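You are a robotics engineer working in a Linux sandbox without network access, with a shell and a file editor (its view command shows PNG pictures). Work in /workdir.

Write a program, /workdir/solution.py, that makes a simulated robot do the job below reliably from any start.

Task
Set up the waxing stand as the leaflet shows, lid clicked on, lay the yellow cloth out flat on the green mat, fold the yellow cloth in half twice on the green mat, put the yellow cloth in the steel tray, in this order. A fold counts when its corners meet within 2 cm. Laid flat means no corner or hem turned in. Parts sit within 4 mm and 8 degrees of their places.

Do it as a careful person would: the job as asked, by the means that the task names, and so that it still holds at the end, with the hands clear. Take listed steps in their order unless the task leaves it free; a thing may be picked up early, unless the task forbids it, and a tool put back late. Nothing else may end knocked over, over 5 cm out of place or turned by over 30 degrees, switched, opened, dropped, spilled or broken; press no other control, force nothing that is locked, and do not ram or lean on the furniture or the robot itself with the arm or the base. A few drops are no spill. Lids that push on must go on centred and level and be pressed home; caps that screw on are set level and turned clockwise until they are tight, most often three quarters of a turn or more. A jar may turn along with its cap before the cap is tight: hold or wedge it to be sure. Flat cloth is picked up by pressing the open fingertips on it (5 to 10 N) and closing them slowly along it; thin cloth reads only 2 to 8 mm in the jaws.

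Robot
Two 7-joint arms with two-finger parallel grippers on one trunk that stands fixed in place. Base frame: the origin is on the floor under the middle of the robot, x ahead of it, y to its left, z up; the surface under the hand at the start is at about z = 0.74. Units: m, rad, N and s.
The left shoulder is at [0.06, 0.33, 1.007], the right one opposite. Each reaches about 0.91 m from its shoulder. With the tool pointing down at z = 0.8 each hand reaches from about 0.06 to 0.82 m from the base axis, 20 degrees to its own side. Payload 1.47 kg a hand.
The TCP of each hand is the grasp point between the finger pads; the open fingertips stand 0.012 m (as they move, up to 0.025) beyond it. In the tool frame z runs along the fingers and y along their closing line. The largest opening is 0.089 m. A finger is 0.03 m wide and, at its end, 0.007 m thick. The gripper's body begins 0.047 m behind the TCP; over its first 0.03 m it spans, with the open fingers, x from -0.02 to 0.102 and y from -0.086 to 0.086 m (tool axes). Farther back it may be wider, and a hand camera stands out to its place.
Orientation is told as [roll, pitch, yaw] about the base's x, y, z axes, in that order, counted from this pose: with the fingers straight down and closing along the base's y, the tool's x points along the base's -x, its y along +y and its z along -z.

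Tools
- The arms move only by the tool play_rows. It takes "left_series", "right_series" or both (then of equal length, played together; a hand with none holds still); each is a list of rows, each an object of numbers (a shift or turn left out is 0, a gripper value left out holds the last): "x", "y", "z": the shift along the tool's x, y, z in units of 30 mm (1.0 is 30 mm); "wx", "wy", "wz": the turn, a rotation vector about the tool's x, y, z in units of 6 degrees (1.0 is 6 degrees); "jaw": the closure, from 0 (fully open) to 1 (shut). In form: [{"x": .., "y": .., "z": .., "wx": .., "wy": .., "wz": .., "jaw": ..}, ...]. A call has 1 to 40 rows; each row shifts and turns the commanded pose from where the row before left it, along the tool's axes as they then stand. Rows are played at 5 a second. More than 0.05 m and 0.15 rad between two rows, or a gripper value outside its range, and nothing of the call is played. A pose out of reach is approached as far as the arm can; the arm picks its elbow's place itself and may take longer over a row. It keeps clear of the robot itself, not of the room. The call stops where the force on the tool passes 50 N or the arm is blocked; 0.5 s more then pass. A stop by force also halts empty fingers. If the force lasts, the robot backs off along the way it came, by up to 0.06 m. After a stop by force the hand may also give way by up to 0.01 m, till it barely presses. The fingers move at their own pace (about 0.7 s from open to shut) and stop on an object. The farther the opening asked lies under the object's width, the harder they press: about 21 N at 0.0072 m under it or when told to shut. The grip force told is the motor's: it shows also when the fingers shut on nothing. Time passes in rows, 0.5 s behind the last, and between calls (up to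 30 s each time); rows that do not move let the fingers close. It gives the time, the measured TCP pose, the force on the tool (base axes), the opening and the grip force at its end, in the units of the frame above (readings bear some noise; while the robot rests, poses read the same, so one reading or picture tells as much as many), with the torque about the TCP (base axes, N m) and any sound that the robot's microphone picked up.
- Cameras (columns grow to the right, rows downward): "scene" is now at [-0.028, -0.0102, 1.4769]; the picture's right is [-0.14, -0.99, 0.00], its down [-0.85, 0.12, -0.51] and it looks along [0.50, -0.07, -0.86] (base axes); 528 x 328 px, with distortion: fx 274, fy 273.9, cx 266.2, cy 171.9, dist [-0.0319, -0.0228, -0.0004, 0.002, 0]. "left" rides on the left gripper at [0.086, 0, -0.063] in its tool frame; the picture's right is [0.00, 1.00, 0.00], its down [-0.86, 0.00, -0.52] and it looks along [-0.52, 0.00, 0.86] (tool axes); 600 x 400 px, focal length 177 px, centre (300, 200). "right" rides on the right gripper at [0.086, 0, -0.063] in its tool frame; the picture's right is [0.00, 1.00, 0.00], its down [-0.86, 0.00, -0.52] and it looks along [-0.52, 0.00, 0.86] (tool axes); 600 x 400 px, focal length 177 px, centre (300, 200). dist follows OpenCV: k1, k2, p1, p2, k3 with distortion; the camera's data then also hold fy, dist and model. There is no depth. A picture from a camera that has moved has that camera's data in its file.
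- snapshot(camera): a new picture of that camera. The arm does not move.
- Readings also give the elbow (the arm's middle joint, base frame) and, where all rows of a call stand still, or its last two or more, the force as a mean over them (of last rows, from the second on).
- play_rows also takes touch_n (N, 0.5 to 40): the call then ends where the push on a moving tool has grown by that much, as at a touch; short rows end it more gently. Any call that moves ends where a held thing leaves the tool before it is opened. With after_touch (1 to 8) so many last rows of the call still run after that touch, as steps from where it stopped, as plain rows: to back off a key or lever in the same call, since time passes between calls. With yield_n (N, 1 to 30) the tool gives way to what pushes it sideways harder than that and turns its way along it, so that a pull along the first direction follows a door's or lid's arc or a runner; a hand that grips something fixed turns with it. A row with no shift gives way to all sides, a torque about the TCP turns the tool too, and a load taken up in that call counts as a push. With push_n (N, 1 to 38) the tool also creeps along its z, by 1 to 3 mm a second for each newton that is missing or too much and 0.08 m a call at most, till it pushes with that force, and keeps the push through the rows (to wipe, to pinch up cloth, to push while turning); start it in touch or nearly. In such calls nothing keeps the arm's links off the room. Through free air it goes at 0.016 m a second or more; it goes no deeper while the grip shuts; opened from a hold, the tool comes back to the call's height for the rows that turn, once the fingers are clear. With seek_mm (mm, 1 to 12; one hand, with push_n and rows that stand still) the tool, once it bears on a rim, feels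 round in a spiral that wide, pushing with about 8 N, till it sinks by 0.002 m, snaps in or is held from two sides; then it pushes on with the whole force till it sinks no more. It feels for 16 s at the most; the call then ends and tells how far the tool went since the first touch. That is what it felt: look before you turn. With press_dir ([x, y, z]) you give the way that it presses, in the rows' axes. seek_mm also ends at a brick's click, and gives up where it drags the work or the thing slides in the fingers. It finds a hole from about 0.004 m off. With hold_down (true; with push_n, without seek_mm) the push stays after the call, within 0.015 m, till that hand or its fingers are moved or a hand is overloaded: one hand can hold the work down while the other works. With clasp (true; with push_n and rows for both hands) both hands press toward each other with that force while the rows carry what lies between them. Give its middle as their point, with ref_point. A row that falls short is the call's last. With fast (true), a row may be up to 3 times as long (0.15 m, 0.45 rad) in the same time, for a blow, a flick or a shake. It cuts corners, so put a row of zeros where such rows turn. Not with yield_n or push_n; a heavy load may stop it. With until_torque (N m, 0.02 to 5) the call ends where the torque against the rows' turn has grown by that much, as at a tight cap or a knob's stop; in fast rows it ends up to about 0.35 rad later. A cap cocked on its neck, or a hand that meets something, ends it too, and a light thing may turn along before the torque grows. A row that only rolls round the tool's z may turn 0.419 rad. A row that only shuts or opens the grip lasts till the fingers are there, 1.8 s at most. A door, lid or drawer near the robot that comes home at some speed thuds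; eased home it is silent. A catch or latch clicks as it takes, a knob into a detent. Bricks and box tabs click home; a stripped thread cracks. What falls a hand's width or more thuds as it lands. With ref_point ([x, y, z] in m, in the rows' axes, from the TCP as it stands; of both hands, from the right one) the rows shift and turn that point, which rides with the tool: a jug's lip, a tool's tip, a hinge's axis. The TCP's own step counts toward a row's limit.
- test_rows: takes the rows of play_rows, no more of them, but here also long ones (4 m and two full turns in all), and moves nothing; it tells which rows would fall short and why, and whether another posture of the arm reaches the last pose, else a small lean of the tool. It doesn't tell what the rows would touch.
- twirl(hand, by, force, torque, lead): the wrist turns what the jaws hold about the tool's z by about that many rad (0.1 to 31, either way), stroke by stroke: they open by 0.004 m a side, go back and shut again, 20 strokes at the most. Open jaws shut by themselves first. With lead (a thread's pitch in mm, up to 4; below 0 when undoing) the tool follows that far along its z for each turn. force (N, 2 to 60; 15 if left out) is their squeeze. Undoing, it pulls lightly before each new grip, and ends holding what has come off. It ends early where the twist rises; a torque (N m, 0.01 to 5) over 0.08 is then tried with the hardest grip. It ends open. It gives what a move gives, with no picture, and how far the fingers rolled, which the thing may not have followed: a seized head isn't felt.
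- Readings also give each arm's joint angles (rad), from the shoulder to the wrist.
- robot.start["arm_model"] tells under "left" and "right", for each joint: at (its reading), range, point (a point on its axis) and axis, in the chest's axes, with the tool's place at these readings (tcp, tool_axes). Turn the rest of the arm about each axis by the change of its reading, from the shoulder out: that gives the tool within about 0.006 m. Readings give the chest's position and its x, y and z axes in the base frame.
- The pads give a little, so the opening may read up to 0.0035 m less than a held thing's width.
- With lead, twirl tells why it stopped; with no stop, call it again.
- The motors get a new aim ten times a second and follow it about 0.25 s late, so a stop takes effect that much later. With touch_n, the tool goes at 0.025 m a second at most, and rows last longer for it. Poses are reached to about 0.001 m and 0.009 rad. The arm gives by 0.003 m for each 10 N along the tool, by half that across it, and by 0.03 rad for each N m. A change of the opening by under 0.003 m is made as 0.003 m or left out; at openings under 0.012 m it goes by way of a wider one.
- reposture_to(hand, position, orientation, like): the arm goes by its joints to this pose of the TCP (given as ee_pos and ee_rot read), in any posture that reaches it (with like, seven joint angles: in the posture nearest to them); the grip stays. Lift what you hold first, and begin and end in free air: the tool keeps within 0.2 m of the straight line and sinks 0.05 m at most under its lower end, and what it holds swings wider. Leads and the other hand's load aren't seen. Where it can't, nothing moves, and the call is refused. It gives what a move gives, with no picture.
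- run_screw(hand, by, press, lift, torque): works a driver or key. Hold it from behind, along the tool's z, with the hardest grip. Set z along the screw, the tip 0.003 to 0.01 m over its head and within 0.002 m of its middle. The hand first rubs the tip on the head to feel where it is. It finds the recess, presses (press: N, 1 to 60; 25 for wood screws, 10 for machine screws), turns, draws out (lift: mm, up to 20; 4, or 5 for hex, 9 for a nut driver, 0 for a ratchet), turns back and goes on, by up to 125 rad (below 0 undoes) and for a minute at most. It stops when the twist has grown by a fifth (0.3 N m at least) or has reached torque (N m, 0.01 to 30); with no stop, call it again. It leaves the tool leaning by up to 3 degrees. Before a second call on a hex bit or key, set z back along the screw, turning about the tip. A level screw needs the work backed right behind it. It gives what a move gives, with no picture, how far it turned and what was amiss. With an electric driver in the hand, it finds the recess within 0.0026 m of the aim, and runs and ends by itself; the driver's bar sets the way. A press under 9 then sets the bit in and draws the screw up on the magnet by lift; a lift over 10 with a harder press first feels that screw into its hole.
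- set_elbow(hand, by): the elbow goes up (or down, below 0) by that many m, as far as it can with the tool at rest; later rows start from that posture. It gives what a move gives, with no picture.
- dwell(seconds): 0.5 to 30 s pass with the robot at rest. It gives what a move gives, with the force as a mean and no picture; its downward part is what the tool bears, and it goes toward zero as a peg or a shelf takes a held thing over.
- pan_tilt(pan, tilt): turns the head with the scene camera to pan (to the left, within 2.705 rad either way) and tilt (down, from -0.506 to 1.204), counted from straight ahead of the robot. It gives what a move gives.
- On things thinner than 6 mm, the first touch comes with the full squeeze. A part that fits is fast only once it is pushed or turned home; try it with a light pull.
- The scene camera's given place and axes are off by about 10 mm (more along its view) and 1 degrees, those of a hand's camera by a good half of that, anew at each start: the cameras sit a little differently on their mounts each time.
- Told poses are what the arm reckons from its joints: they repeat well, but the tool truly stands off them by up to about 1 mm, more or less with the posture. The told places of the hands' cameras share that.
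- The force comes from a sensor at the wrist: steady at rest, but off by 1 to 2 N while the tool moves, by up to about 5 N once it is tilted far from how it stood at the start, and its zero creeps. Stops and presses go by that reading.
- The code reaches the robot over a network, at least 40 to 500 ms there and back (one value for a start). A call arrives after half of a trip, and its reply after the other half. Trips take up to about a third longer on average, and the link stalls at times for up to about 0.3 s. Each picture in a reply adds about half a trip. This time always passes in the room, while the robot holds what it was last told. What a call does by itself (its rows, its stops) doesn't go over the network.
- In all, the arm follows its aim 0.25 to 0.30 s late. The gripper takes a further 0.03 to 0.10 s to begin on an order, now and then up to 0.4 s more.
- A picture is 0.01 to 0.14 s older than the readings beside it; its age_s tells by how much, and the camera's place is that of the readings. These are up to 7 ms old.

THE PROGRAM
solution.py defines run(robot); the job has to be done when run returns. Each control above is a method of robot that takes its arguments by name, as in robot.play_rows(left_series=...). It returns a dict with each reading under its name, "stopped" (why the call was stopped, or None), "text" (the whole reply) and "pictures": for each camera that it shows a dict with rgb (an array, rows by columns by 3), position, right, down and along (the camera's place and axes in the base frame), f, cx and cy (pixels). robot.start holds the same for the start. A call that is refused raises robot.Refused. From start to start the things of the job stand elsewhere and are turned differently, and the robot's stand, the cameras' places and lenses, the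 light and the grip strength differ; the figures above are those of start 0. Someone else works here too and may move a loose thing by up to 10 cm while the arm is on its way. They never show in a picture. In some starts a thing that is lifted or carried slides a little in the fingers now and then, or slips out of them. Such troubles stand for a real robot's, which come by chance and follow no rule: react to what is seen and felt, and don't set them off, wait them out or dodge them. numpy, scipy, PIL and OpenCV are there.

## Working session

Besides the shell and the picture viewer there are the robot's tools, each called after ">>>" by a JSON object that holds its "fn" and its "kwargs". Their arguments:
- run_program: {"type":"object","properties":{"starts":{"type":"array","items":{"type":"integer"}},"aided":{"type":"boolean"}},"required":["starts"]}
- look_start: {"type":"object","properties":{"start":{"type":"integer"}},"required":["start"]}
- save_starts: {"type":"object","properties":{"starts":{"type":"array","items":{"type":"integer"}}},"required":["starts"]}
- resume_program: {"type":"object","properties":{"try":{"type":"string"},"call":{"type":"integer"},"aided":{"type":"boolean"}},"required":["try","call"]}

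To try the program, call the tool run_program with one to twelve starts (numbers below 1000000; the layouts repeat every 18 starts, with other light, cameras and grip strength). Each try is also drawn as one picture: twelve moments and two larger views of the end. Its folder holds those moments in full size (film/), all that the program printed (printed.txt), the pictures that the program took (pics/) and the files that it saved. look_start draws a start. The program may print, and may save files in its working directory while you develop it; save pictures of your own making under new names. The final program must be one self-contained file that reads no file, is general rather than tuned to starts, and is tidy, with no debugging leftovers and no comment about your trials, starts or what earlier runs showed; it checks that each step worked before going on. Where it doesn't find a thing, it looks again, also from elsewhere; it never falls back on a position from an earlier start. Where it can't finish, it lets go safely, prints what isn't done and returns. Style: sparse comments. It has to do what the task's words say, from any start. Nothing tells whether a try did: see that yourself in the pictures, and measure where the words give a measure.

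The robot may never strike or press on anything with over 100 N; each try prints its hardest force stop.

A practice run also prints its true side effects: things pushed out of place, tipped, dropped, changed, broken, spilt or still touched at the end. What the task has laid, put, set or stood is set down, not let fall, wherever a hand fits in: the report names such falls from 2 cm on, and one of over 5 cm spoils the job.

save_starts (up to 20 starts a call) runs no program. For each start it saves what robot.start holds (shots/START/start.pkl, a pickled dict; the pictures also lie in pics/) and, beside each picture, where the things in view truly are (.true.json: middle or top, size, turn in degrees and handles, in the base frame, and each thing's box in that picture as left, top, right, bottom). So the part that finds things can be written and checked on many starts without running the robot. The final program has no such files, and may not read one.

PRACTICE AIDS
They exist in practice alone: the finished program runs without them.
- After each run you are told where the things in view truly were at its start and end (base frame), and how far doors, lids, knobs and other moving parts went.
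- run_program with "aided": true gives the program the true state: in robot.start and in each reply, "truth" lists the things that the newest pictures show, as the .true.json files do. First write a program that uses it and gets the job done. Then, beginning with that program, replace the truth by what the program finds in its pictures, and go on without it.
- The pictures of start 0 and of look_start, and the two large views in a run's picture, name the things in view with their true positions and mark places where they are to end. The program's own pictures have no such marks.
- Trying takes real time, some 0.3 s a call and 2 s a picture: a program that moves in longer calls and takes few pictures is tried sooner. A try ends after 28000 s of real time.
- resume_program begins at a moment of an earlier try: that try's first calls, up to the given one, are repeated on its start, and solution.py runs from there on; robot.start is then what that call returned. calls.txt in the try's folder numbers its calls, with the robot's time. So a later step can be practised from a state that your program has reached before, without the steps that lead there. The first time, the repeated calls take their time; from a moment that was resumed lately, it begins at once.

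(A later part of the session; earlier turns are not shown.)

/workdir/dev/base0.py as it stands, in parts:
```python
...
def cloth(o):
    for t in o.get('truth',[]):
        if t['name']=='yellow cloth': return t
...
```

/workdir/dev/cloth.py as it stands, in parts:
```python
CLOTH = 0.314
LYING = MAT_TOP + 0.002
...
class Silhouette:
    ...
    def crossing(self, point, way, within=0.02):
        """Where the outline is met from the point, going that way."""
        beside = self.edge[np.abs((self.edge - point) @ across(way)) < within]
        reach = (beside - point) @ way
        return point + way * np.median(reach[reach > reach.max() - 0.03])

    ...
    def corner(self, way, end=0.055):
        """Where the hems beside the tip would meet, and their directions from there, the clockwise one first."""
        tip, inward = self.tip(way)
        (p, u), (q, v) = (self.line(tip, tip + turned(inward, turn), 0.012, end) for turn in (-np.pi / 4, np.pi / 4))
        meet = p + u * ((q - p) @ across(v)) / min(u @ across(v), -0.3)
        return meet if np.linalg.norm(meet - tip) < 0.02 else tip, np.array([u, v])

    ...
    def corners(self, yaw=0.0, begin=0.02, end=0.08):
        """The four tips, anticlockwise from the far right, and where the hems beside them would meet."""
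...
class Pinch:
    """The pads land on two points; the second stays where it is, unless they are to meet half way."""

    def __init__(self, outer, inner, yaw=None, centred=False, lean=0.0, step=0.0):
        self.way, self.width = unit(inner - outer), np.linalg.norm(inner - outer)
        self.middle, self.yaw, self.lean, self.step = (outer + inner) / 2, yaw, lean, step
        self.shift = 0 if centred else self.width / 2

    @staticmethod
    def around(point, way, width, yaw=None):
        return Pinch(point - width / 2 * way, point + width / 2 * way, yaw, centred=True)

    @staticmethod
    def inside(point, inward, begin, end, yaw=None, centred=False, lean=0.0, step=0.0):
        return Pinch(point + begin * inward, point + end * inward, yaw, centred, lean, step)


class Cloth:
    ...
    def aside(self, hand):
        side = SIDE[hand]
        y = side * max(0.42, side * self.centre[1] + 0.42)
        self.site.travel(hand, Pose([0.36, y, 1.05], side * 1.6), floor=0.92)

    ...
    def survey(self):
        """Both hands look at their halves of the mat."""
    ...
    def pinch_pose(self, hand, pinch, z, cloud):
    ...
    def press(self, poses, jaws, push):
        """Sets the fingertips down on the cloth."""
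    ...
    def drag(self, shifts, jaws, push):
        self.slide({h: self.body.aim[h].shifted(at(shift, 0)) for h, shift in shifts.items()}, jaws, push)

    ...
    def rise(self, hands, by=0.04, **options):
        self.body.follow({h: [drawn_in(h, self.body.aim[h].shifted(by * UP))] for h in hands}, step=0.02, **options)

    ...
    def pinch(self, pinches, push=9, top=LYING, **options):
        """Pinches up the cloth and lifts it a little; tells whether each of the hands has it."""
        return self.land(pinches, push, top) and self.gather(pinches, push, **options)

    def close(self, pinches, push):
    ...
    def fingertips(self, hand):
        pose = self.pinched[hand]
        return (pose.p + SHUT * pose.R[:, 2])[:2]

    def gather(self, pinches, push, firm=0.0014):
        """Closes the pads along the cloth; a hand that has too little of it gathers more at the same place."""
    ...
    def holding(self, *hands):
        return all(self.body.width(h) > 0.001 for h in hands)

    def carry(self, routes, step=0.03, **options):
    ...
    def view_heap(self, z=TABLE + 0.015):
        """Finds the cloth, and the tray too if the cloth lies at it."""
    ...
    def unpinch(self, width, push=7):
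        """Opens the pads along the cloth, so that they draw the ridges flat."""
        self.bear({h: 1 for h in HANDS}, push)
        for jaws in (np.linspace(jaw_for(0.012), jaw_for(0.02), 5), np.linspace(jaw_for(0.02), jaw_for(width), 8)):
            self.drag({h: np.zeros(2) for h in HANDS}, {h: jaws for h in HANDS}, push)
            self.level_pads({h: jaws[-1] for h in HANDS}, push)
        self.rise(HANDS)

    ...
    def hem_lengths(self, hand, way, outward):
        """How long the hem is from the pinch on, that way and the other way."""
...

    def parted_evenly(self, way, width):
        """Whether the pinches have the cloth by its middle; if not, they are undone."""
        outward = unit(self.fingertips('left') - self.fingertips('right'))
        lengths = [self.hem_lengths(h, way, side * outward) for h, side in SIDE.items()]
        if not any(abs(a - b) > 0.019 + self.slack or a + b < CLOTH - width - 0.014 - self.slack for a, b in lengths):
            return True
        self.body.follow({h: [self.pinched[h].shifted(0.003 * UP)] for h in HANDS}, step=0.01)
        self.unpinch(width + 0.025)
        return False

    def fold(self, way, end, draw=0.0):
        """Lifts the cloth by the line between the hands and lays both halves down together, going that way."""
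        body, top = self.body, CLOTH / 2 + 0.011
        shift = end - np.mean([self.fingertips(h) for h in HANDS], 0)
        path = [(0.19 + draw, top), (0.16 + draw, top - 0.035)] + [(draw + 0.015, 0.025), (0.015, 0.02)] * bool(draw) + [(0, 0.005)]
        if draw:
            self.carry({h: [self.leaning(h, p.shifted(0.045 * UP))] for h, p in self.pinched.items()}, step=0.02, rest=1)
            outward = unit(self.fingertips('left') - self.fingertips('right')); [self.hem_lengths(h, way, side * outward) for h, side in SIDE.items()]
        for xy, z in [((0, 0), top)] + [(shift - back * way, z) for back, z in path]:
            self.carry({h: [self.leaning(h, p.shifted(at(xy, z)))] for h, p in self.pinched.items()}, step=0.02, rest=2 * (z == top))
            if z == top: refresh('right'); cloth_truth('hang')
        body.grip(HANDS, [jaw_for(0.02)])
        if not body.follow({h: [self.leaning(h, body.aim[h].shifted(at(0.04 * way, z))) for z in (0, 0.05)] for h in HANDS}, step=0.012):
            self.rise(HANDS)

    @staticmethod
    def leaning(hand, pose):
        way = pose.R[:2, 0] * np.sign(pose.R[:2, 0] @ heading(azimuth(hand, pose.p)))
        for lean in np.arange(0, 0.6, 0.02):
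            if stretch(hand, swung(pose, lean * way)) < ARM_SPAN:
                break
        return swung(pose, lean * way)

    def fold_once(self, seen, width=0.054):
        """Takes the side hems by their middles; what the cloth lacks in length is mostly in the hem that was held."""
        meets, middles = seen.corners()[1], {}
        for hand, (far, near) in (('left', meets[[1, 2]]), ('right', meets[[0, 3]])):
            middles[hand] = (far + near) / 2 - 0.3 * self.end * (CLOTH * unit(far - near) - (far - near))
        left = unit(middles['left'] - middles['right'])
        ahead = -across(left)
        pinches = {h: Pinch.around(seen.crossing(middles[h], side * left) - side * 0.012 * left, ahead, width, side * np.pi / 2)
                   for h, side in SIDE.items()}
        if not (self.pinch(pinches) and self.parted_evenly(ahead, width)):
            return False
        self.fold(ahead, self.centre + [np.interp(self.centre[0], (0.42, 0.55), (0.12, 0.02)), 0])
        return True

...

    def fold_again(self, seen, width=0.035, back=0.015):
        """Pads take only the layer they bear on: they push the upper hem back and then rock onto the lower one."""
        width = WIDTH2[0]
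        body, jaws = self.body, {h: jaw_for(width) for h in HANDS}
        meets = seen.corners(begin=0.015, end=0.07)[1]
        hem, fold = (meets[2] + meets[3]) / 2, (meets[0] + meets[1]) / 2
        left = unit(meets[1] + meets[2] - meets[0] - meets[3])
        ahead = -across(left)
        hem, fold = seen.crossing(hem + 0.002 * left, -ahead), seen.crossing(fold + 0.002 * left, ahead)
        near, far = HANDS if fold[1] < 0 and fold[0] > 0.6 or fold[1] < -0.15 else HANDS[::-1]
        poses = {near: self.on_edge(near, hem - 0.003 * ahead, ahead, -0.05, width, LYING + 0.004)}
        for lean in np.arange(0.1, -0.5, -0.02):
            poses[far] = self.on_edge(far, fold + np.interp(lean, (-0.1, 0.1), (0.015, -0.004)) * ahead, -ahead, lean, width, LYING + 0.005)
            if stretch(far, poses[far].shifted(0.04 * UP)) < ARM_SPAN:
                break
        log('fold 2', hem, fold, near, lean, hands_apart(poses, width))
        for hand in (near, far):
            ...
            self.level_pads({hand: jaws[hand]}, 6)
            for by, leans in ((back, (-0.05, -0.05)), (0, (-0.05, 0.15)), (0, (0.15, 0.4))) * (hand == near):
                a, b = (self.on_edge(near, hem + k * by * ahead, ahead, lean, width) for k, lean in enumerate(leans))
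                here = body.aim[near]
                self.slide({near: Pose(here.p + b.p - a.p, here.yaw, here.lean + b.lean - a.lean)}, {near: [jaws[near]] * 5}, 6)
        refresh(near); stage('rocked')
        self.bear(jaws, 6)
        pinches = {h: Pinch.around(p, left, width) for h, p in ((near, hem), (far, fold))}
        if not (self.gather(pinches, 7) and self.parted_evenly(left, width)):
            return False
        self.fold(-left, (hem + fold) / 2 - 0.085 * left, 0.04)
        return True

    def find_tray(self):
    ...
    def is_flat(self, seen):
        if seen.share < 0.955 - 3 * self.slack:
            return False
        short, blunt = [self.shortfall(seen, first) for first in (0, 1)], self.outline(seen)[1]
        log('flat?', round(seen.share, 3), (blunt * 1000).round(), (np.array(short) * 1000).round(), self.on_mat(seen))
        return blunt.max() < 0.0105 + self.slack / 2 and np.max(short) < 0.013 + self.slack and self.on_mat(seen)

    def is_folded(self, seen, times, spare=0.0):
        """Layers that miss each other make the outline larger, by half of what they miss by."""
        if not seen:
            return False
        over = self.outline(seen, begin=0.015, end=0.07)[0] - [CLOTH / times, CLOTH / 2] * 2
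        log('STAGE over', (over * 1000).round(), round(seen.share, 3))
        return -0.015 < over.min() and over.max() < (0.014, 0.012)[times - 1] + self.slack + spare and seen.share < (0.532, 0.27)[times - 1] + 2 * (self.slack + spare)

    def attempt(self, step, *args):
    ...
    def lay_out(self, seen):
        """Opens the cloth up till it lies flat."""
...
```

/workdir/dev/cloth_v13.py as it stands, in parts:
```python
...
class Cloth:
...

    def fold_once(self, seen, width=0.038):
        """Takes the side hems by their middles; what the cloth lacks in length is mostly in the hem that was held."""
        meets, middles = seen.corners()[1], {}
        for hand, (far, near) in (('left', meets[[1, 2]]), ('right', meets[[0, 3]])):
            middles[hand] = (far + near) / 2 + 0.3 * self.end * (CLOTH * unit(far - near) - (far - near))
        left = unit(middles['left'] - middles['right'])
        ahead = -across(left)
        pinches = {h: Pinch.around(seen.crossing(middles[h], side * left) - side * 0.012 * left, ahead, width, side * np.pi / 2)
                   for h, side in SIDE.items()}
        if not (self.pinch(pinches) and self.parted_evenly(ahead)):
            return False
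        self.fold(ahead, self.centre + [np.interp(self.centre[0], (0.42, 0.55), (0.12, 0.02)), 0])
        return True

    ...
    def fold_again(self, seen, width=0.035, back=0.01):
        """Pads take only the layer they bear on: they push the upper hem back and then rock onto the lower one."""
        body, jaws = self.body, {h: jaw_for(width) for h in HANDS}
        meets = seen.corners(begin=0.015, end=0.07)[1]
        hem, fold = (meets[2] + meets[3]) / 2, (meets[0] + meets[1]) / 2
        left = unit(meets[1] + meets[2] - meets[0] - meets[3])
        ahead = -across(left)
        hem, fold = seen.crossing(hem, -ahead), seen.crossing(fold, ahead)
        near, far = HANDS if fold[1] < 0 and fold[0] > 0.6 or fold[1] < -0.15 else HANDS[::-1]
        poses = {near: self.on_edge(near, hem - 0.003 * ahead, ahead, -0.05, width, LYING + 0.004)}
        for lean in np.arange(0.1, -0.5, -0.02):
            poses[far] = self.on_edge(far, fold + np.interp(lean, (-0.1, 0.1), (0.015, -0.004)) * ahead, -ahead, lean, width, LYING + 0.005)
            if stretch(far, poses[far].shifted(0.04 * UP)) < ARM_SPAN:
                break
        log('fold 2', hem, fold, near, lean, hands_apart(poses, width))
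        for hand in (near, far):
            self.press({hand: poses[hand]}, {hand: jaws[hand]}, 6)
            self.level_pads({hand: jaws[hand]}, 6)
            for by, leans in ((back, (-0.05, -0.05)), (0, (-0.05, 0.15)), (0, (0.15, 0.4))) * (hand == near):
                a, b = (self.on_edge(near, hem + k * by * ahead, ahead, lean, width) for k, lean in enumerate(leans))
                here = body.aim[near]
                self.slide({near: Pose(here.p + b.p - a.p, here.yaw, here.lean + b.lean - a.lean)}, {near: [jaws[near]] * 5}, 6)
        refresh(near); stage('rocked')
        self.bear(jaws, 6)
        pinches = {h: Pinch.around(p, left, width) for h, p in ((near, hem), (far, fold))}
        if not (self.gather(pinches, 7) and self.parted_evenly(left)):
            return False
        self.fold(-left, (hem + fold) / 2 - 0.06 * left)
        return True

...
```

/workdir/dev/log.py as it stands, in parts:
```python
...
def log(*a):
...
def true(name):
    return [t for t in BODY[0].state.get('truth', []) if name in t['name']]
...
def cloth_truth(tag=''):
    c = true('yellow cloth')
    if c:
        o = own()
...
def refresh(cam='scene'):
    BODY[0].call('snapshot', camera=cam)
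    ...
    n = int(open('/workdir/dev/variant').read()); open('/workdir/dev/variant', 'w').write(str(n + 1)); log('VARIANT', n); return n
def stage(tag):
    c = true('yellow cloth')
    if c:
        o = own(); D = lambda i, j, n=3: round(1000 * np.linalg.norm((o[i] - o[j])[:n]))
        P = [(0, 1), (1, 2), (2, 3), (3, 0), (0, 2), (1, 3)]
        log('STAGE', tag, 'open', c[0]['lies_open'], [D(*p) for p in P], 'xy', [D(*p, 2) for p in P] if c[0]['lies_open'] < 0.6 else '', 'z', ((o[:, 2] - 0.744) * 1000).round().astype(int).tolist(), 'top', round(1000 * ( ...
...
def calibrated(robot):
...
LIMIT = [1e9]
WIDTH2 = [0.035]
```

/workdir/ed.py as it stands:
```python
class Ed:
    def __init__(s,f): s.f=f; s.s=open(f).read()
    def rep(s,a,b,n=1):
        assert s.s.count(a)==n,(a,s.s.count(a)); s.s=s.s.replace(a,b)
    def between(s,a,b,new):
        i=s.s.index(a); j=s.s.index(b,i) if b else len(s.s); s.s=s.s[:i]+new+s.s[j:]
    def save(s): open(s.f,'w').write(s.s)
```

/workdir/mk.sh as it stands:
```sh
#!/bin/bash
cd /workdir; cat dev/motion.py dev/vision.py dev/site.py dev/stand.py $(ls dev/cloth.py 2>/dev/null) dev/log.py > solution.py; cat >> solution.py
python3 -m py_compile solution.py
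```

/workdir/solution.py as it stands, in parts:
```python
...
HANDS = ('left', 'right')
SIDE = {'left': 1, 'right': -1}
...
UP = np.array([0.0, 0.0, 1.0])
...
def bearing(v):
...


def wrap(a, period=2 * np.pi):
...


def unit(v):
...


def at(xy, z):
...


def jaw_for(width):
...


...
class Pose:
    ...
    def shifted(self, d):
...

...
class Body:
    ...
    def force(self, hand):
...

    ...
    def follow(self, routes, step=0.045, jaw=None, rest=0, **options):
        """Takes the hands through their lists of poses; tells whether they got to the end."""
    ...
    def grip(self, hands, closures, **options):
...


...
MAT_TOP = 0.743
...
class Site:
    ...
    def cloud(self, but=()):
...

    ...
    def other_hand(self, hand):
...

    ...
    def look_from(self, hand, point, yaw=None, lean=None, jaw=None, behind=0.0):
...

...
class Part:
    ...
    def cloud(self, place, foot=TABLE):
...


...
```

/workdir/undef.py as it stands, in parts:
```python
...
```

```bash
cd /workdir && cp dev/cloth.py dev/cloth_v14.py && python3 - <<'E'
from ed import Ed
e=Ed('dev/cloth.py')
e.between("    def parted_evenly(self", "    @staticmethod\n    def leaning", '''    def parted_evenly(self, way, width):
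        """Whether the pinches have the cloth by its middle; if not, they are undone."""
        if self.holding(*HANDS):
            outward = unit(self.fingertips('left') - self.fingertips('right'))
            lengths = [self.hem_lengths(h, way, side * outward) for h, side in SIDE.items()]
            if not any(abs(a - b) > 0.019 + self.slack or a + b < CLOTH - width - 0.014 - self.slack for a, b in lengths):
                return True
        self.body.follow({h: [self.pinched[h].shifted(0.003 * UP)] for h in HANDS}, step=0.01)
        self.unpinch(width + 0.025)
        return False

    def fold(self, way, end, low=0.005, apart=0.0):
        """Lifts the cloth by the line between the hands and lays both halves down together, going that way."""
        body, top = self.body, CLOTH / 2 + 0.011
        shift = end - np.mean([self.fingertips(h) for h in HANDS], 0)
        outward = apart / 2 * unit(self.fingertips('left') - self.fingertips('right'))
        path = [(0.21, top), (0.18, top - 0.038), (0.135, top - 0.05), (0, low)]
        for xy, z in [((0, 0), top)] + [(shift - back * way, z) for back, z in path]:
            self.carry({h: [self.leaning(h, p.shifted(at(xy + SIDE[h] * outward, z)))] for h, p in self.pinched.items()},
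                       step=0.02, rest=2 * (z == top))
            if z == top and np.any(xy): refresh('right'); cloth_truth('hang')
        refresh('right'); cloth_truth('down')
        body.grip(HANDS, [jaw_for(0.02)])
        if not body.follow({h: [self.leaning(h, body.aim[h].shifted(at(0.04 * way, z))) for z in (0, 0.05)] for h in HANDS}, step=0.012):
            self.rise(HANDS)

''')
e.rep("def fold_once(self, seen, width=0.054):","def fold_once(self, seen, width=0.038):")
e.rep('''        if not (self.pinch(pinches) and self.parted_evenly(ahead, width)):
            return False
''','''        self.pinch(pinches, firm=0)
        if not self.parted_evenly(ahead, width):
            return False
''')
e.rep("width=0.035, back=0.015):","width=0.035, back=0.011):")
e.rep("        width = WIDTH2[0]\n","")
e.rep("seen.crossing(hem + 0.002 * left, -ahead), seen.crossing(fold + 0.002 * left, ahead)","seen.crossing(hem, -ahead), seen.crossing(fold, ahead)")
e.rep('''        if not (self.gather(pinches, 7) and self.parted_evenly(left, width)):
            return False
        self.fold(-left, (hem + fold) / 2 - 0.085 * left, 0.04)
        return True
''','''        self.close(pinches, 7)
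        if not self.parted_evenly(left, width):
            return False
        self.fold(-left, (hem + fold) / 2 - 0.07 * left, 0.013, 0.004)
        return True

    def stroke(self, seen, yaw=0.0, by=0.01, push=5):
        """The top layer comes out short; shut fingertips draw it toward the open corner."""
        meets = seen.corners(yaw, 0.015, 0.07)[1]
        left, back = unit(meets[2] - meets[3]), unit(meets[2] - meets[1])
        way, point = unit(left + 0.45 * back), meets[2] - 0.05 * left - 0.04 * back
        pose = self.pinch_pose('right', Pinch.around(point, way, 0.001), LYING + 0.01, np.r_[self.site.cloud(), self.site.other_hand('right')])
        self.press({'right': pose}, {'right': 1}, push)
        self.drag({'right': by * way}, {'right': [1] * 5}, push)
        log('  stroked', self.body.force('right'))
        self.rise(['right'])
        return True

    def close_up(self, seen, yaw=0.0):
        meets = seen.corners(yaw, 0.015, 0.07)[1]
        inward = unit(meets[0] - meets[2])
        self.site.look_from('right', at(meets[2] - 0.0 * inward, MAT_TOP + 0.135), bearing(inward), jaw=1)
        log('closeup', meets[2])
''')
e.save()
e=Ed('dev/log.py')
e.rep('''def stage(tag):
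    c = true('yellow cloth')
    if c:
''','''def stage(tag):
    c = true('yellow cloth')
    if c:
        if tag in ('fold2', 'tray'): cloth_truth()
''')
e.save()
E
cat > dev/run_exp.py <<'E'
@guarded
def run(robot):
    b,site,c=calibrated(robot)
    LIMIT[0]=420+b.state['clock']
    seen=c.lay_out(None)
    for _ in range(3):
        done=c.attempt(c.fold_once,seen); seen=c.survey(); stage('fold1')
        if done: break
        if not c.is_flat(seen):
            c.attempt(c.tug,seen,c.end); seen=c.survey(); stage('tug')
    if not c.is_folded(seen,1,0.005): return
    LIMIT[0]+=60
    for _ in range(2):
        done=c.attempt(c.fold_again,seen); seen=c.survey(); stage('fold2')
        if done or not c.is_folded(seen,1): break
    if not c.is_folded(seen,2,0.02): return
    LIMIT[0]+=160
    c.aside('left'); c.close_up(seen)
    c.attempt(c.stroke,seen); c.close_up(seen); seen=c.survey(); stage('fold2'); c.is_folded(seen,2)
    c.aside('left'); c.find_tray(); c.attempt(c.stow,seen,0.031)
    seen=c.view_heap(LYING+0.002); stage('tray'); c.is_folded(seen,2)
    yaw=wrap(c.tray[2],np.pi/2)
    c.close_up(seen,yaw); c.attempt(c.stroke,seen,yaw,0.008); c.close_up(seen,yaw)
    seen=c.view_heap(LYING+0.002); stage('tray'); c.is_folded(seen,2); log('STAGE DONE',round(b.state['clock']))
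E
sed -i "s/if 'TRUE hang' in l and on: print('\\\\n   hang  ',g(C(l)),end='')/if 'TRUE hang' in l and on: print('\\\\n   hang  ',g(C(l)),end='')\n        if 'TRUE down' in l and on: print('\\\\n   down  ',g(C(l)),end='')/" f3.py; grep -n "down" f3.py
./mk.sh < dev/run_exp.py; python3 undef.py solution.py
```

```text
16:        if 'TRUE down' in l and on: print('\n   down  ',g(C(l)),end='')
undefined set()
unused ['variant', 'verbose', 'on_level', 'set_up', 'finish']
self attrs set()
```

>>> {"fn": "run_program", "kwargs": {"starts": [0,1,2,3,5,8,9,10,11,13,15,17], "aided": true}}

```text
start 0: the program ran to its end; ended at 531 s after 268 calls; force stops 0; side effects: none; picture: runs/115_start0/film.png
truly, at the start (base frame, m): wax pot middle [0.537, 0.386, 0.769], turned -16.0 degrees; felt dauber middle [0.383, 0.382, 0.777], turned -5.0 degrees; billet rest middle [0.43, 0.245, 0.767], turned 23.0 degrees; billet rest middle [0.6, 0.287, 0.767], turned -104.0 degrees; sample billet middle [0.55, 0.465, 0.752], turned 175.0 degrees; pot lid middle [0.51, 0.237, 0.748], turned -161.0 degrees; yellow cloth middle [0.429, -0.445, 0.763], its own corners [[0.423, -0.402, 0.745], [0.339, -0.497, 0.774], [0.42, -0.467, 0.774], [0.565, -0.412, 0.741]], 28% lying open; green mat top [0.435, -0.055, 0.743], turned -90.0 degrees; wax tray top [0.403, -0.431, 0.744], turned -117.0 degrees; steel tray middle [0.403, -0.431, 0.752], turned -117.0 degrees; leaflet middle [0.789, 0.153, 0.873], turned -90.0 degrees
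truly, at the end (base frame, m): wax pot middle [0.537, 0.386, 0.769], turned -16.0 degrees; felt dauber middle [0.383, 0.382, 0.777], turned -5.0 degrees; billet rest middle [0.43, 0.245, 0.767], turned 23.0 degrees; billet rest middle [0.6, 0.287, 0.767], turned -104.0 degrees; sample billet middle [0.55, 0.465, 0.752], turned 175.0 degrees; pot lid middle [0.51, 0.237, 0.748], turned -161.0 degrees; yellow cloth middle [0.4, -0.428, 0.748], its own corners [[0.364, -0.333, 0.748], [0.377, -0.321, 0.747], [0.355, -0.326, 0.746], [0.371, -0.333, 0.745]], 27% lying open; green mat top [0.435, -0.055, 0.743], turned -90.0 degrees; wax tray top [0.403, -0.431, 0.744], turned -117.0 degrees; steel tray middle [0.403, -0.431, 0.752], turned -117.0 degrees

start 1: the program ran to its end; ended at 594 s after 241 calls; force stops 0; side effects: none; picture: runs/115_start1/film.png
truly, at the start (base frame, m): wax pot middle [0.611, 0.297, 0.769], turned 100.0 degrees; felt dauber middle [0.787, 0.364, 0.777], turned -57.0 degrees; billet rest middle [0.67, 0.366, 0.767], turned 3.0 degrees; billet rest middle [0.548, 0.354, 0.767], turned 21.0 degrees; sample billet middle [0.752, 0.532, 0.752], turned 158.0 degrees; pot lid middle [0.632, 0.469, 0.748], turned 85.0 degrees; yellow cloth middle [0.579, -0.31, 0.763], its own corners [[0.543, -0.287, 0.745], [0.561, -0.412, 0.774], [0.59, -0.331, 0.774], [0.642, -0.185, 0.741]], 28% lying open; green mat top [0.585, 0.045, 0.743], turned -90.0 degrees; steel tray middle [0.551, -0.322, 0.752], turned -67.0 degrees
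truly, at the end (base frame, m): wax pot middle [0.611, 0.297, 0.769], turned 100.0 degrees; felt dauber middle [0.787, 0.364, 0.777], turned -57.0 degrees; billet rest middle [0.67, 0.366, 0.767], turned 3.0 degrees; billet rest middle [0.548, 0.354, 0.767], turned 21.0 degrees; sample billet middle [0.752, 0.532, 0.752], turned 158.0 degrees; pot lid middle [0.632, 0.469, 0.748], turned 85.0 degrees; yellow cloth middle [0.548, -0.327, 0.747], its own corners [[0.452, -0.283, 0.745], [0.452, -0.283, 0.749], [0.451, -0.281, 0.748], [0.454, -0.281, 0.746]], 25% lying open; green mat top [0.585, 0.045, 0.743], turned -90.0 degrees; wax tray top [0.551, -0.322, 0.744], turned -67.0 degrees; steel tray middle [0.551, -0.322, 0.752], turned -67.0 degrees

start 2: the program ran to its end; ended at 305 s after 151 calls; force stops 0; side effects: none; picture: runs/115_start2/film.png
truly, at the start (base frame, m): wax pot middle [0.701, 0.365, 0.769], turned 83.0 degrees; felt dauber middle [0.529, 0.352, 0.777], turned 49.0 degrees; billet rest middle [0.607, 0.37, 0.767], turned 159.0 degrees; billet rest middle [0.496, 0.576, 0.767], turned -34.0 degrees; sample billet middle [0.61, 0.521, 0.752], turned -78.0 degrees; pot lid middle [0.716, 0.48, 0.748], turned 97.0 degrees; yellow cloth middle [0.589, -0.305, 0.763], its own corners [[0.555, -0.279, 0.745], [0.562, -0.406, 0.774], [0.598, -0.327, 0.775], [0.662, -0.186, 0.741]], 28% lying open; green mat top [0.535, 0.045, 0.743], turned -90.0 degrees; steel tray middle [0.56, -0.314, 0.752], turned -72.0 degrees
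truly, at the end (base frame, m): wax pot middle [0.701, 0.365, 0.769], turned 83.0 degrees; felt dauber middle [0.529, 0.352, 0.777], turned 49.0 degrees; billet rest middle [0.607, 0.37, 0.767], turned 159.0 degrees; billet rest middle [0.496, 0.576, 0.767], turned -34.0 degrees; sample billet middle [0.61, 0.521, 0.752], turned -78.0 degrees; pot lid middle [0.716, 0.48, 0.748], turned 97.0 degrees; yellow cloth middle [0.535, 0.051, 0.755], its own corners [[0.425, 0.104, 0.744], [0.432, 0.113, 0.744], [0.55, 0.14, 0.744], [0.567, 0.068, 0.743]], 31% lying open; green mat top [0.535, 0.045, 0.743], turned -90.0 degrees; wax tray top [0.56, -0.314, 0.744], turned -72.0 degrees; steel tray middle [0.56, -0.314, 0.752], turned -72.0 degrees; leaflet middle [0.874, 0.447, 0.873], turned -88.0 degrees

start 3: the program ran to its end; ended at 319 s after 147 calls; force stops 0; side effects: none; picture: runs/115_start3/film.png
truly, at the start (base frame, m): wax pot middle [0.668, 0.324, 0.769], turned -151.0 degrees; felt dauber middle [0.482, 0.424, 0.777], turned -149.0 degrees; billet rest middle [0.518, 0.512, 0.767], turned -102.0 degrees; billet rest middle [0.57, 0.411, 0.767], turned -175.0 degrees; sample billet middle [0.655, 0.567, 0.752], turned -101.0 degrees; pot lid middle [0.642, 0.42, 0.748], turned -179.0 degrees; yellow cloth middle [0.484, -0.259, 0.763], its own corners [[0.457, -0.226, 0.745], [0.436, -0.351, 0.774], [0.489, -0.282, 0.774], [0.582, -0.158, 0.741]], 28% lying open; green mat top [0.485, 0.095, 0.743], turned -90.0 degrees; wax tray top [0.454, -0.261, 0.744], turned -84.0 degrees; steel tray middle [0.454, -0.261, 0.752], turned -84.0 degrees; leaflet middle [0.832, 0.356, 0.873], turned -86.0 degrees
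truly, at the end (base frame, m): wax pot middle [0.668, 0.324, 0.769], turned -151.0 degrees; felt dauber middle [0.482, 0.424, 0.777], turned -149.0 degrees; billet rest middle [0.518, 0.512, 0.767], turned -102.0 degrees; billet rest middle [0.57, 0.411, 0.767], turned -175.0 degrees; sample billet middle [0.655, 0.567, 0.752], turned -101.0 degrees; pot lid middle [0.642, 0.42, 0.748], turned -179.0 degrees; yellow cloth middle [0.521, 0.1, 0.754], its own corners [[0.42, 0.158, 0.748], [0.526, 0.151, 0.744], [0.477, 0.168, 0.744], [0.428, 0.16, 0.744]], 30% lying open; green mat top [0.485, 0.095, 0.743], turned -90.0 degrees; wax tray top [0.454, -0.261, 0.744], turned -84.0 degrees; steel tray middle [0.454, -0.261, 0.752], turned -84.0 degrees; leaflet middle [0.832, 0.356, 0.873], turned -86.0 degrees

start 5: the program ran to its end; ended at 409 s after 183 calls; force stops 0; side effects: none; picture: runs/115_start5/film.png
truly, at the start (base frame, m): wax pot middle [0.645, 0.593, 0.769], turned 171.0 degrees; felt dauber middle [0.558, 0.319, 0.777], turned 96.0 degrees; billet rest middle [0.49, 0.291, 0.767], turned -19.0 degrees; billet rest middle [0.683, 0.303, 0.767], turned 90.0 degrees; sample billet middle [0.665, 0.46, 0.752], turned 140.0 degrees; pot lid middle [0.53, 0.524, 0.748], turned 108.0 degrees; yellow cloth middle [0.611, -0.279, 0.763], its own corners [[0.587, -0.243, 0.745], [0.553, -0.365, 0.774], [0.613, -0.302, 0.774], [0.719, -0.189, 0.741]], 28% lying open; green mat top [0.535, 0.045, 0.743], turned -90.0 degrees; wax tray top [0.581, -0.278, 0.744], turned -90.0 degrees; steel tray middle [0.581, -0.278, 0.752], turned -90.0 degrees
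truly, at the end (base frame, m): wax pot middle [0.645, 0.593, 0.769], turned 171.0 degrees; felt dauber middle [0.558, 0.319, 0.777], turned 96.0 degrees; billet rest middle [0.49, 0.291, 0.767], turned -19.0 degrees; billet rest middle [0.683, 0.303, 0.767], turned 90.0 degrees; sample billet middle [0.665, 0.46, 0.752], turned 140.0 degrees; pot lid middle [0.53, 0.524, 0.748], turned 108.0 degrees; yellow cloth middle [0.498, 0.037, 0.746], its own corners [[0.422, -0.109, 0.744], [0.426, 0.182, 0.748], [0.426, 0.19, 0.749], [0.421, -0.108, 0.744]], 47% lying open; green mat top [0.535, 0.045, 0.743], turned -90.0 degrees; wax tray top [0.581, -0.278, 0.744], turned -90.0 degrees; steel tray middle [0.581, -0.278, 0.752], turned -90.0 degrees; leaflet middle [0.892, 0.435, 0.873], turned -91.0 degrees

start 8: the program ran to its end; ended at 399 s after 190 calls; force stops 0; side effects: none; picture: runs/115_start8/film.png
truly, at the start (base frame, m): wax pot middle [0.471, 0.232, 0.769], turned -89.0 degrees; felt dauber middle [0.387, 0.569, 0.777], turned -8.0 degrees; billet rest middle [0.611, 0.266, 0.767], turned -148.0 degrees; billet rest middle [0.477, 0.403, 0.767], turned 87.0 degrees; sample billet middle [0.57, 0.505, 0.752], turned 125.0 degrees; pot lid middle [0.507, 0.325, 0.748], turned -149.0 degrees; yellow cloth middle [0.564, -0.359, 0.763], its own corners [[0.53, -0.333, 0.745], [0.536, -0.46, 0.774], [0.573, -0.382, 0.775], [0.639, -0.241, 0.741]], 28% lying open; green mat top [0.485, -0.005, 0.743], turned -90.0 degrees; wax tray top [0.535, -0.368, 0.744], turned -72.0 degrees; steel tray middle [0.535, -0.368, 0.752], turned -72.0 degrees
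truly, at the end (base frame, m): wax pot middle [0.471, 0.232, 0.769], turned -89.0 degrees; felt dauber middle [0.387, 0.569, 0.777], turned -8.0 degrees; billet rest middle [0.611, 0.266, 0.767], turned -148.0 degrees; billet rest middle [0.477, 0.403, 0.767], turned 87.0 degrees; sample billet middle [0.57, 0.505, 0.752], turned 125.0 degrees; pot lid middle [0.507, 0.325, 0.748], turned -149.0 degrees; yellow cloth middle [0.532, -0.362, 0.747], its own corners [[0.441, -0.311, 0.755], [0.451, -0.318, 0.747], [0.438, -0.309, 0.746], [0.441, -0.317, 0.744]], 26% lying open; green mat top [0.485, -0.005, 0.743], turned -90.0 degrees; wax tray top [0.535, -0.368, 0.744], turned -72.0 degrees; steel tray middle [0.535, -0.368, 0.752], turned -72.0 degrees

start 9: the program ran to its end; ended at 405 s after 209 calls; force stops 1, the hardest at 50 N; side effects: none; picture: runs/115_start9/film.png
truly, at the start (base frame, m): wax pot middle [0.485, 0.148, 0.769], turned -152.0 degrees; felt dauber middle [0.293, 0.392, 0.777], turned 164.0 degrees; billet rest middle [0.426, 0.244, 0.767], turned 126.0 degrees; billet rest middle [0.558, 0.216, 0.767], turned 167.0 degrees; sample billet middle [0.392, 0.393, 0.752], turned 78.0 degrees; pot lid middle [0.371, 0.15, 0.748], turned 165.0 degrees; yellow cloth middle [0.448, -0.466, 0.763], its own corners [[0.429, -0.427, 0.745], [0.38, -0.544, 0.774], [0.447, -0.49, 0.774], [0.566, -0.39, 0.741]], 28% lying open; green mat top [0.385, -0.105, 0.743], turned -90.0 degrees; leaflet middle [0.729, 0.172, 0.873], turned -80.0 degrees; steel tray middle [0.418, -0.461, 0.752], turned -98.0 degrees
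truly, at the end (base frame, m): wax pot middle [0.485, 0.148, 0.769], turned -152.0 degrees; felt dauber middle [0.293, 0.392, 0.777], turned 164.0 degrees; billet rest middle [0.426, 0.244, 0.767], turned 126.0 degrees; billet rest middle [0.558, 0.216, 0.767], turned 167.0 degrees; sample billet middle [0.392, 0.393, 0.752], turned 78.0 degrees; pot lid middle [0.371, 0.15, 0.748], turned 165.0 degrees; yellow cloth middle [0.414, -0.456, 0.747], its own corners [[0.347, -0.378, 0.753], [0.351, -0.367, 0.75], [0.358, -0.365, 0.746], [0.355, -0.372, 0.745]], 27% lying open; green mat top [0.385, -0.105, 0.743], turned -90.0 degrees; wax tray top [0.418, -0.461, 0.744], turned -98.0 degrees; steel tray middle [0.418, -0.461, 0.752], turned -98.0 degrees

start 10: the program ran to its end; ended at 407 s after 195 calls; force stops 0; side effects: none; picture: runs/115_start10/film.png
truly, at the start (base frame, m): wax pot middle [0.689, 0.415, 0.769], turned -100.0 degrees; felt dauber middle [0.52, 0.531, 0.777], turned 131.0 degrees; billet rest middle [0.529, 0.301, 0.767], turned -112.0 degrees; billet rest middle [0.659, 0.318, 0.767], turned -106.0 degrees; sample billet middle [0.657, 0.25, 0.752], turned 3.0 degrees; pot lid middle [0.588, 0.406, 0.748], turned 67.0 degrees; yellow cloth middle [0.496, -0.368, 0.763], its own corners [[0.472, -0.333, 0.745], [0.438, -0.454, 0.774], [0.498, -0.392, 0.774], [0.604, -0.28, 0.741]], 28% lying open; green mat top [0.535, -0.005, 0.743], turned -90.0 degrees; steel tray middle [0.466, -0.368, 0.752], turned -91.0 degrees
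truly, at the end (base frame, m): wax pot middle [0.689, 0.415, 0.769], turned -100.0 degrees; felt dauber middle [0.52, 0.531, 0.777], turned 131.0 degrees; billet rest middle [0.529, 0.301, 0.767], turned -112.0 degrees; billet rest middle [0.659, 0.318, 0.767], turned -106.0 degrees; sample billet middle [0.657, 0.25, 0.752], turned 3.0 degrees; pot lid middle [0.588, 0.406, 0.748], turned 67.0 degrees; yellow cloth middle [0.464, -0.362, 0.747], its own corners [[0.38, -0.296, 0.745], [0.381, -0.299, 0.754], [0.392, -0.287, 0.745], [0.409, -0.27, 0.745]], 27% lying open; green mat top [0.535, -0.005, 0.743], turned -90.0 degrees; wax tray top [0.466, -0.368, 0.744], turned -91.0 degrees; steel tray middle [0.466, -0.368, 0.752], turned -91.0 degrees

start 11: the program ran to its end; ended at 460 s after 196 calls; force stops 0; side effects: none; picture: runs/115_start11/film.png
truly, at the start (base frame, m): wax pot middle [0.614, 0.203, 0.769], turned -5.0 degrees; felt dauber middle [0.618, 0.379, 0.777], turned 164.0 degrees; billet rest middle [0.637, 0.287, 0.767], turned -31.0 degrees; billet rest middle [0.711, 0.268, 0.767], turned 129.0 degrees; sample billet middle [0.748, 0.431, 0.752], turned -36.0 degrees; pot lid middle [0.711, 0.193, 0.748], turned 0.0 degrees; yellow cloth middle [0.639, -0.41, 0.763], its own corners [[0.602, -0.388, 0.745], [0.623, -0.513, 0.774], [0.651, -0.431, 0.774], [0.699, -0.283, 0.741]], 28% lying open; green mat top [0.585, -0.055, 0.743], turned -90.0 degrees; steel tray middle [0.612, -0.422, 0.752], turned -66.0 degrees
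truly, at the end (base frame, m): wax pot middle [0.614, 0.203, 0.769], turned -5.0 degrees; felt dauber middle [0.618, 0.379, 0.777], turned 164.0 degrees; billet rest middle [0.637, 0.287, 0.767], turned -31.0 degrees; billet rest middle [0.711, 0.268, 0.767], turned 129.0 degrees; sample billet middle [0.748, 0.431, 0.752], turned -36.0 degrees; pot lid middle [0.711, 0.193, 0.748], turned 0.0 degrees; yellow cloth middle [0.614, -0.42, 0.748], its own corners [[0.516, -0.389, 0.745], [0.52, -0.382, 0.748], [0.51, -0.372, 0.746], [0.516, -0.388, 0.745]], 26% lying open; green mat top [0.585, -0.055, 0.743], turned -90.0 degrees; wax tray top [0.612, -0.422, 0.744], turned -66.0 degrees; steel tray middle [0.612, -0.422, 0.752], turned -66.0 degrees

start 13: the program ran to its end; ended at 517 s after 259 calls; force stops 1, the hardest at 50 N; side effects: none; picture: runs/115_start13/film.png
truly, at the start (base frame, m): wax pot middle [0.39, 0.065, 0.769], turned 144.0 degrees; felt dauber middle [0.352, 0.239, 0.777], turned 171.0 degrees; billet rest middle [0.474, 0.129, 0.767], turned 16.0 degrees; billet rest middle [0.513, 0.044, 0.767], turned 92.0 degrees; sample billet middle [0.462, 0.292, 0.752], turned -26.0 degrees; pot lid middle [0.39, 0.167, 0.748], turned 93.0 degrees; yellow cloth middle [0.413, -0.595, 0.763], its own corners [[0.402, -0.554, 0.745], [0.33, -0.658, 0.774], [0.407, -0.618, 0.774], [0.544, -0.546, 0.741]], 28% lying open; green mat top [0.385, -0.205, 0.743], turned -90.0 degrees; wax tray top [0.385, -0.585, 0.744], turned -110.0 degrees; steel tray middle [0.385, -0.585, 0.752], turned -110.0 degrees; leaflet middle [0.706, 0.082, 0.873], turned -84.0 degrees
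truly, at the end (base frame, m): wax pot middle [0.39, 0.065, 0.769], turned 144.0 degrees; felt dauber middle [0.352, 0.239, 0.777], turned 171.0 degrees; billet rest middle [0.474, 0.129, 0.767], turned 16.0 degrees; billet rest middle [0.513, 0.044, 0.767], turned 92.0 degrees; sample billet middle [0.462, 0.292, 0.752], turned -26.0 degrees; pot lid middle [0.39, 0.167, 0.748], turned 93.0 degrees; yellow cloth middle [0.381, -0.59, 0.747], its own corners [[0.341, -0.494, 0.748], [0.361, -0.485, 0.745], [0.333, -0.493, 0.751], [0.325, -0.503, 0.745]], 28% lying open; green mat top [0.385, -0.205, 0.743], turned -90.0 degrees; wax tray top [0.385, -0.585, 0.744], turned -110.0 degrees; steel tray middle [0.385, -0.585, 0.752], turned -110.0 degrees

start 15: the program ran to its end; ended at 489 s after 216 calls; force stops 0; side effects: none; picture: runs/115_start15/film.png
truly, at the start (base frame, m): wax pot middle [0.618, 0.297, 0.769], turned -79.0 degrees; felt dauber middle [0.806, 0.278, 0.777], turned -155.0 degrees; billet rest middle [0.751, 0.431, 0.767], turned -137.0 degrees; billet rest middle [0.618, 0.213, 0.767], turned -84.0 degrees; sample billet middle [0.627, 0.474, 0.752], turned 157.0 degrees; pot lid middle [0.714, 0.281, 0.748], turned 77.0 degrees; yellow cloth middle [0.678, -0.36, 0.763], its own corners [[0.659, -0.321, 0.745], [0.608, -0.437, 0.774], [0.676, -0.383, 0.774], [0.797, -0.286, 0.741]], 28% lying open; green mat top [0.635, -0.005, 0.743], turned -90.0 degrees; wax tray top [0.648, -0.355, 0.744], turned -99.0 degrees
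truly, at the end (base frame, m): wax pot middle [0.618, 0.297, 0.769], turned -79.0 degrees; felt dauber middle [0.806, 0.278, 0.777], turned -155.0 degrees; billet rest middle [0.751, 0.431, 0.767], turned -137.0 degrees; billet rest middle [0.618, 0.213, 0.767], turned -84.0 degrees; sample billet middle [0.627, 0.474, 0.752], turned 157.0 degrees; pot lid middle [0.714, 0.281, 0.748], turned 77.0 degrees; yellow cloth middle [0.615, -0.015, 0.745], its own corners [[0.472, -0.171, 0.745], [0.474, 0.144, 0.744], [0.753, 0.144, 0.744], [0.746, -0.16, 0.749]], 88% lying open; green mat top [0.635, -0.005, 0.743], turned -90.0 degrees; wax tray top [0.648, -0.355, 0.744], turned -99.0 degrees; steel tray middle [0.648, -0.355, 0.752], turned -99.0 degrees; leaflet middle [0.982, 0.374, 0.873], turned -94.0 degrees

start 17: the program ran to its end; ended at 474 s after 219 calls; force stops 0; side effects: none; picture: runs/115_start17/film.png
truly, at the start (base frame, m): wax pot middle [0.663, 0.2, 0.769], turned -87.0 degrees; felt dauber middle [0.683, 0.424, 0.777], turned 177.0 degrees; billet rest middle [0.796, 0.21, 0.767], turned 28.0 degrees; billet rest middle [0.88, 0.437, 0.767], turned -88.0 degrees; sample billet middle [0.722, 0.504, 0.752], turned 179.0 degrees; pot lid middle [0.678, 0.349, 0.748], turned 13.0 degrees; yellow cloth middle [0.692, -0.397, 0.763], its own corners [[0.659, -0.37, 0.745], [0.662, -0.496, 0.774], [0.7, -0.42, 0.775], [0.769, -0.28, 0.741]], 28% lying open; green mat top [0.685, -0.055, 0.743], turned -90.0 degrees; wax tray top [0.663, -0.405, 0.744], turned -74.0 degrees
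truly, at the end (base frame, m): wax pot middle [0.663, 0.2, 0.769], turned -87.0 degrees; felt dauber middle [0.683, 0.424, 0.777], turned 177.0 degrees; billet rest middle [0.796, 0.21, 0.767], turned 28.0 degrees; billet rest middle [0.88, 0.437, 0.767], turned -88.0 degrees; sample billet middle [0.722, 0.504, 0.752], turned 179.0 degrees; pot lid middle [0.678, 0.349, 0.748], turned 13.0 degrees; yellow cloth middle [0.665, -0.406, 0.747], its own corners [[0.578, -0.362, 0.745], [0.567, -0.356, 0.746], [0.563, -0.354, 0.745], [0.579, -0.352, 0.746]], 27% lying open; green mat top [0.685, -0.055, 0.743], turned -90.0 degrees; wax tray top [0.663, -0.405, 0.744], turned -74.0 degrees; steel tray middle [0.663, -0.405, 0.752], turned -74.0 degrees
```

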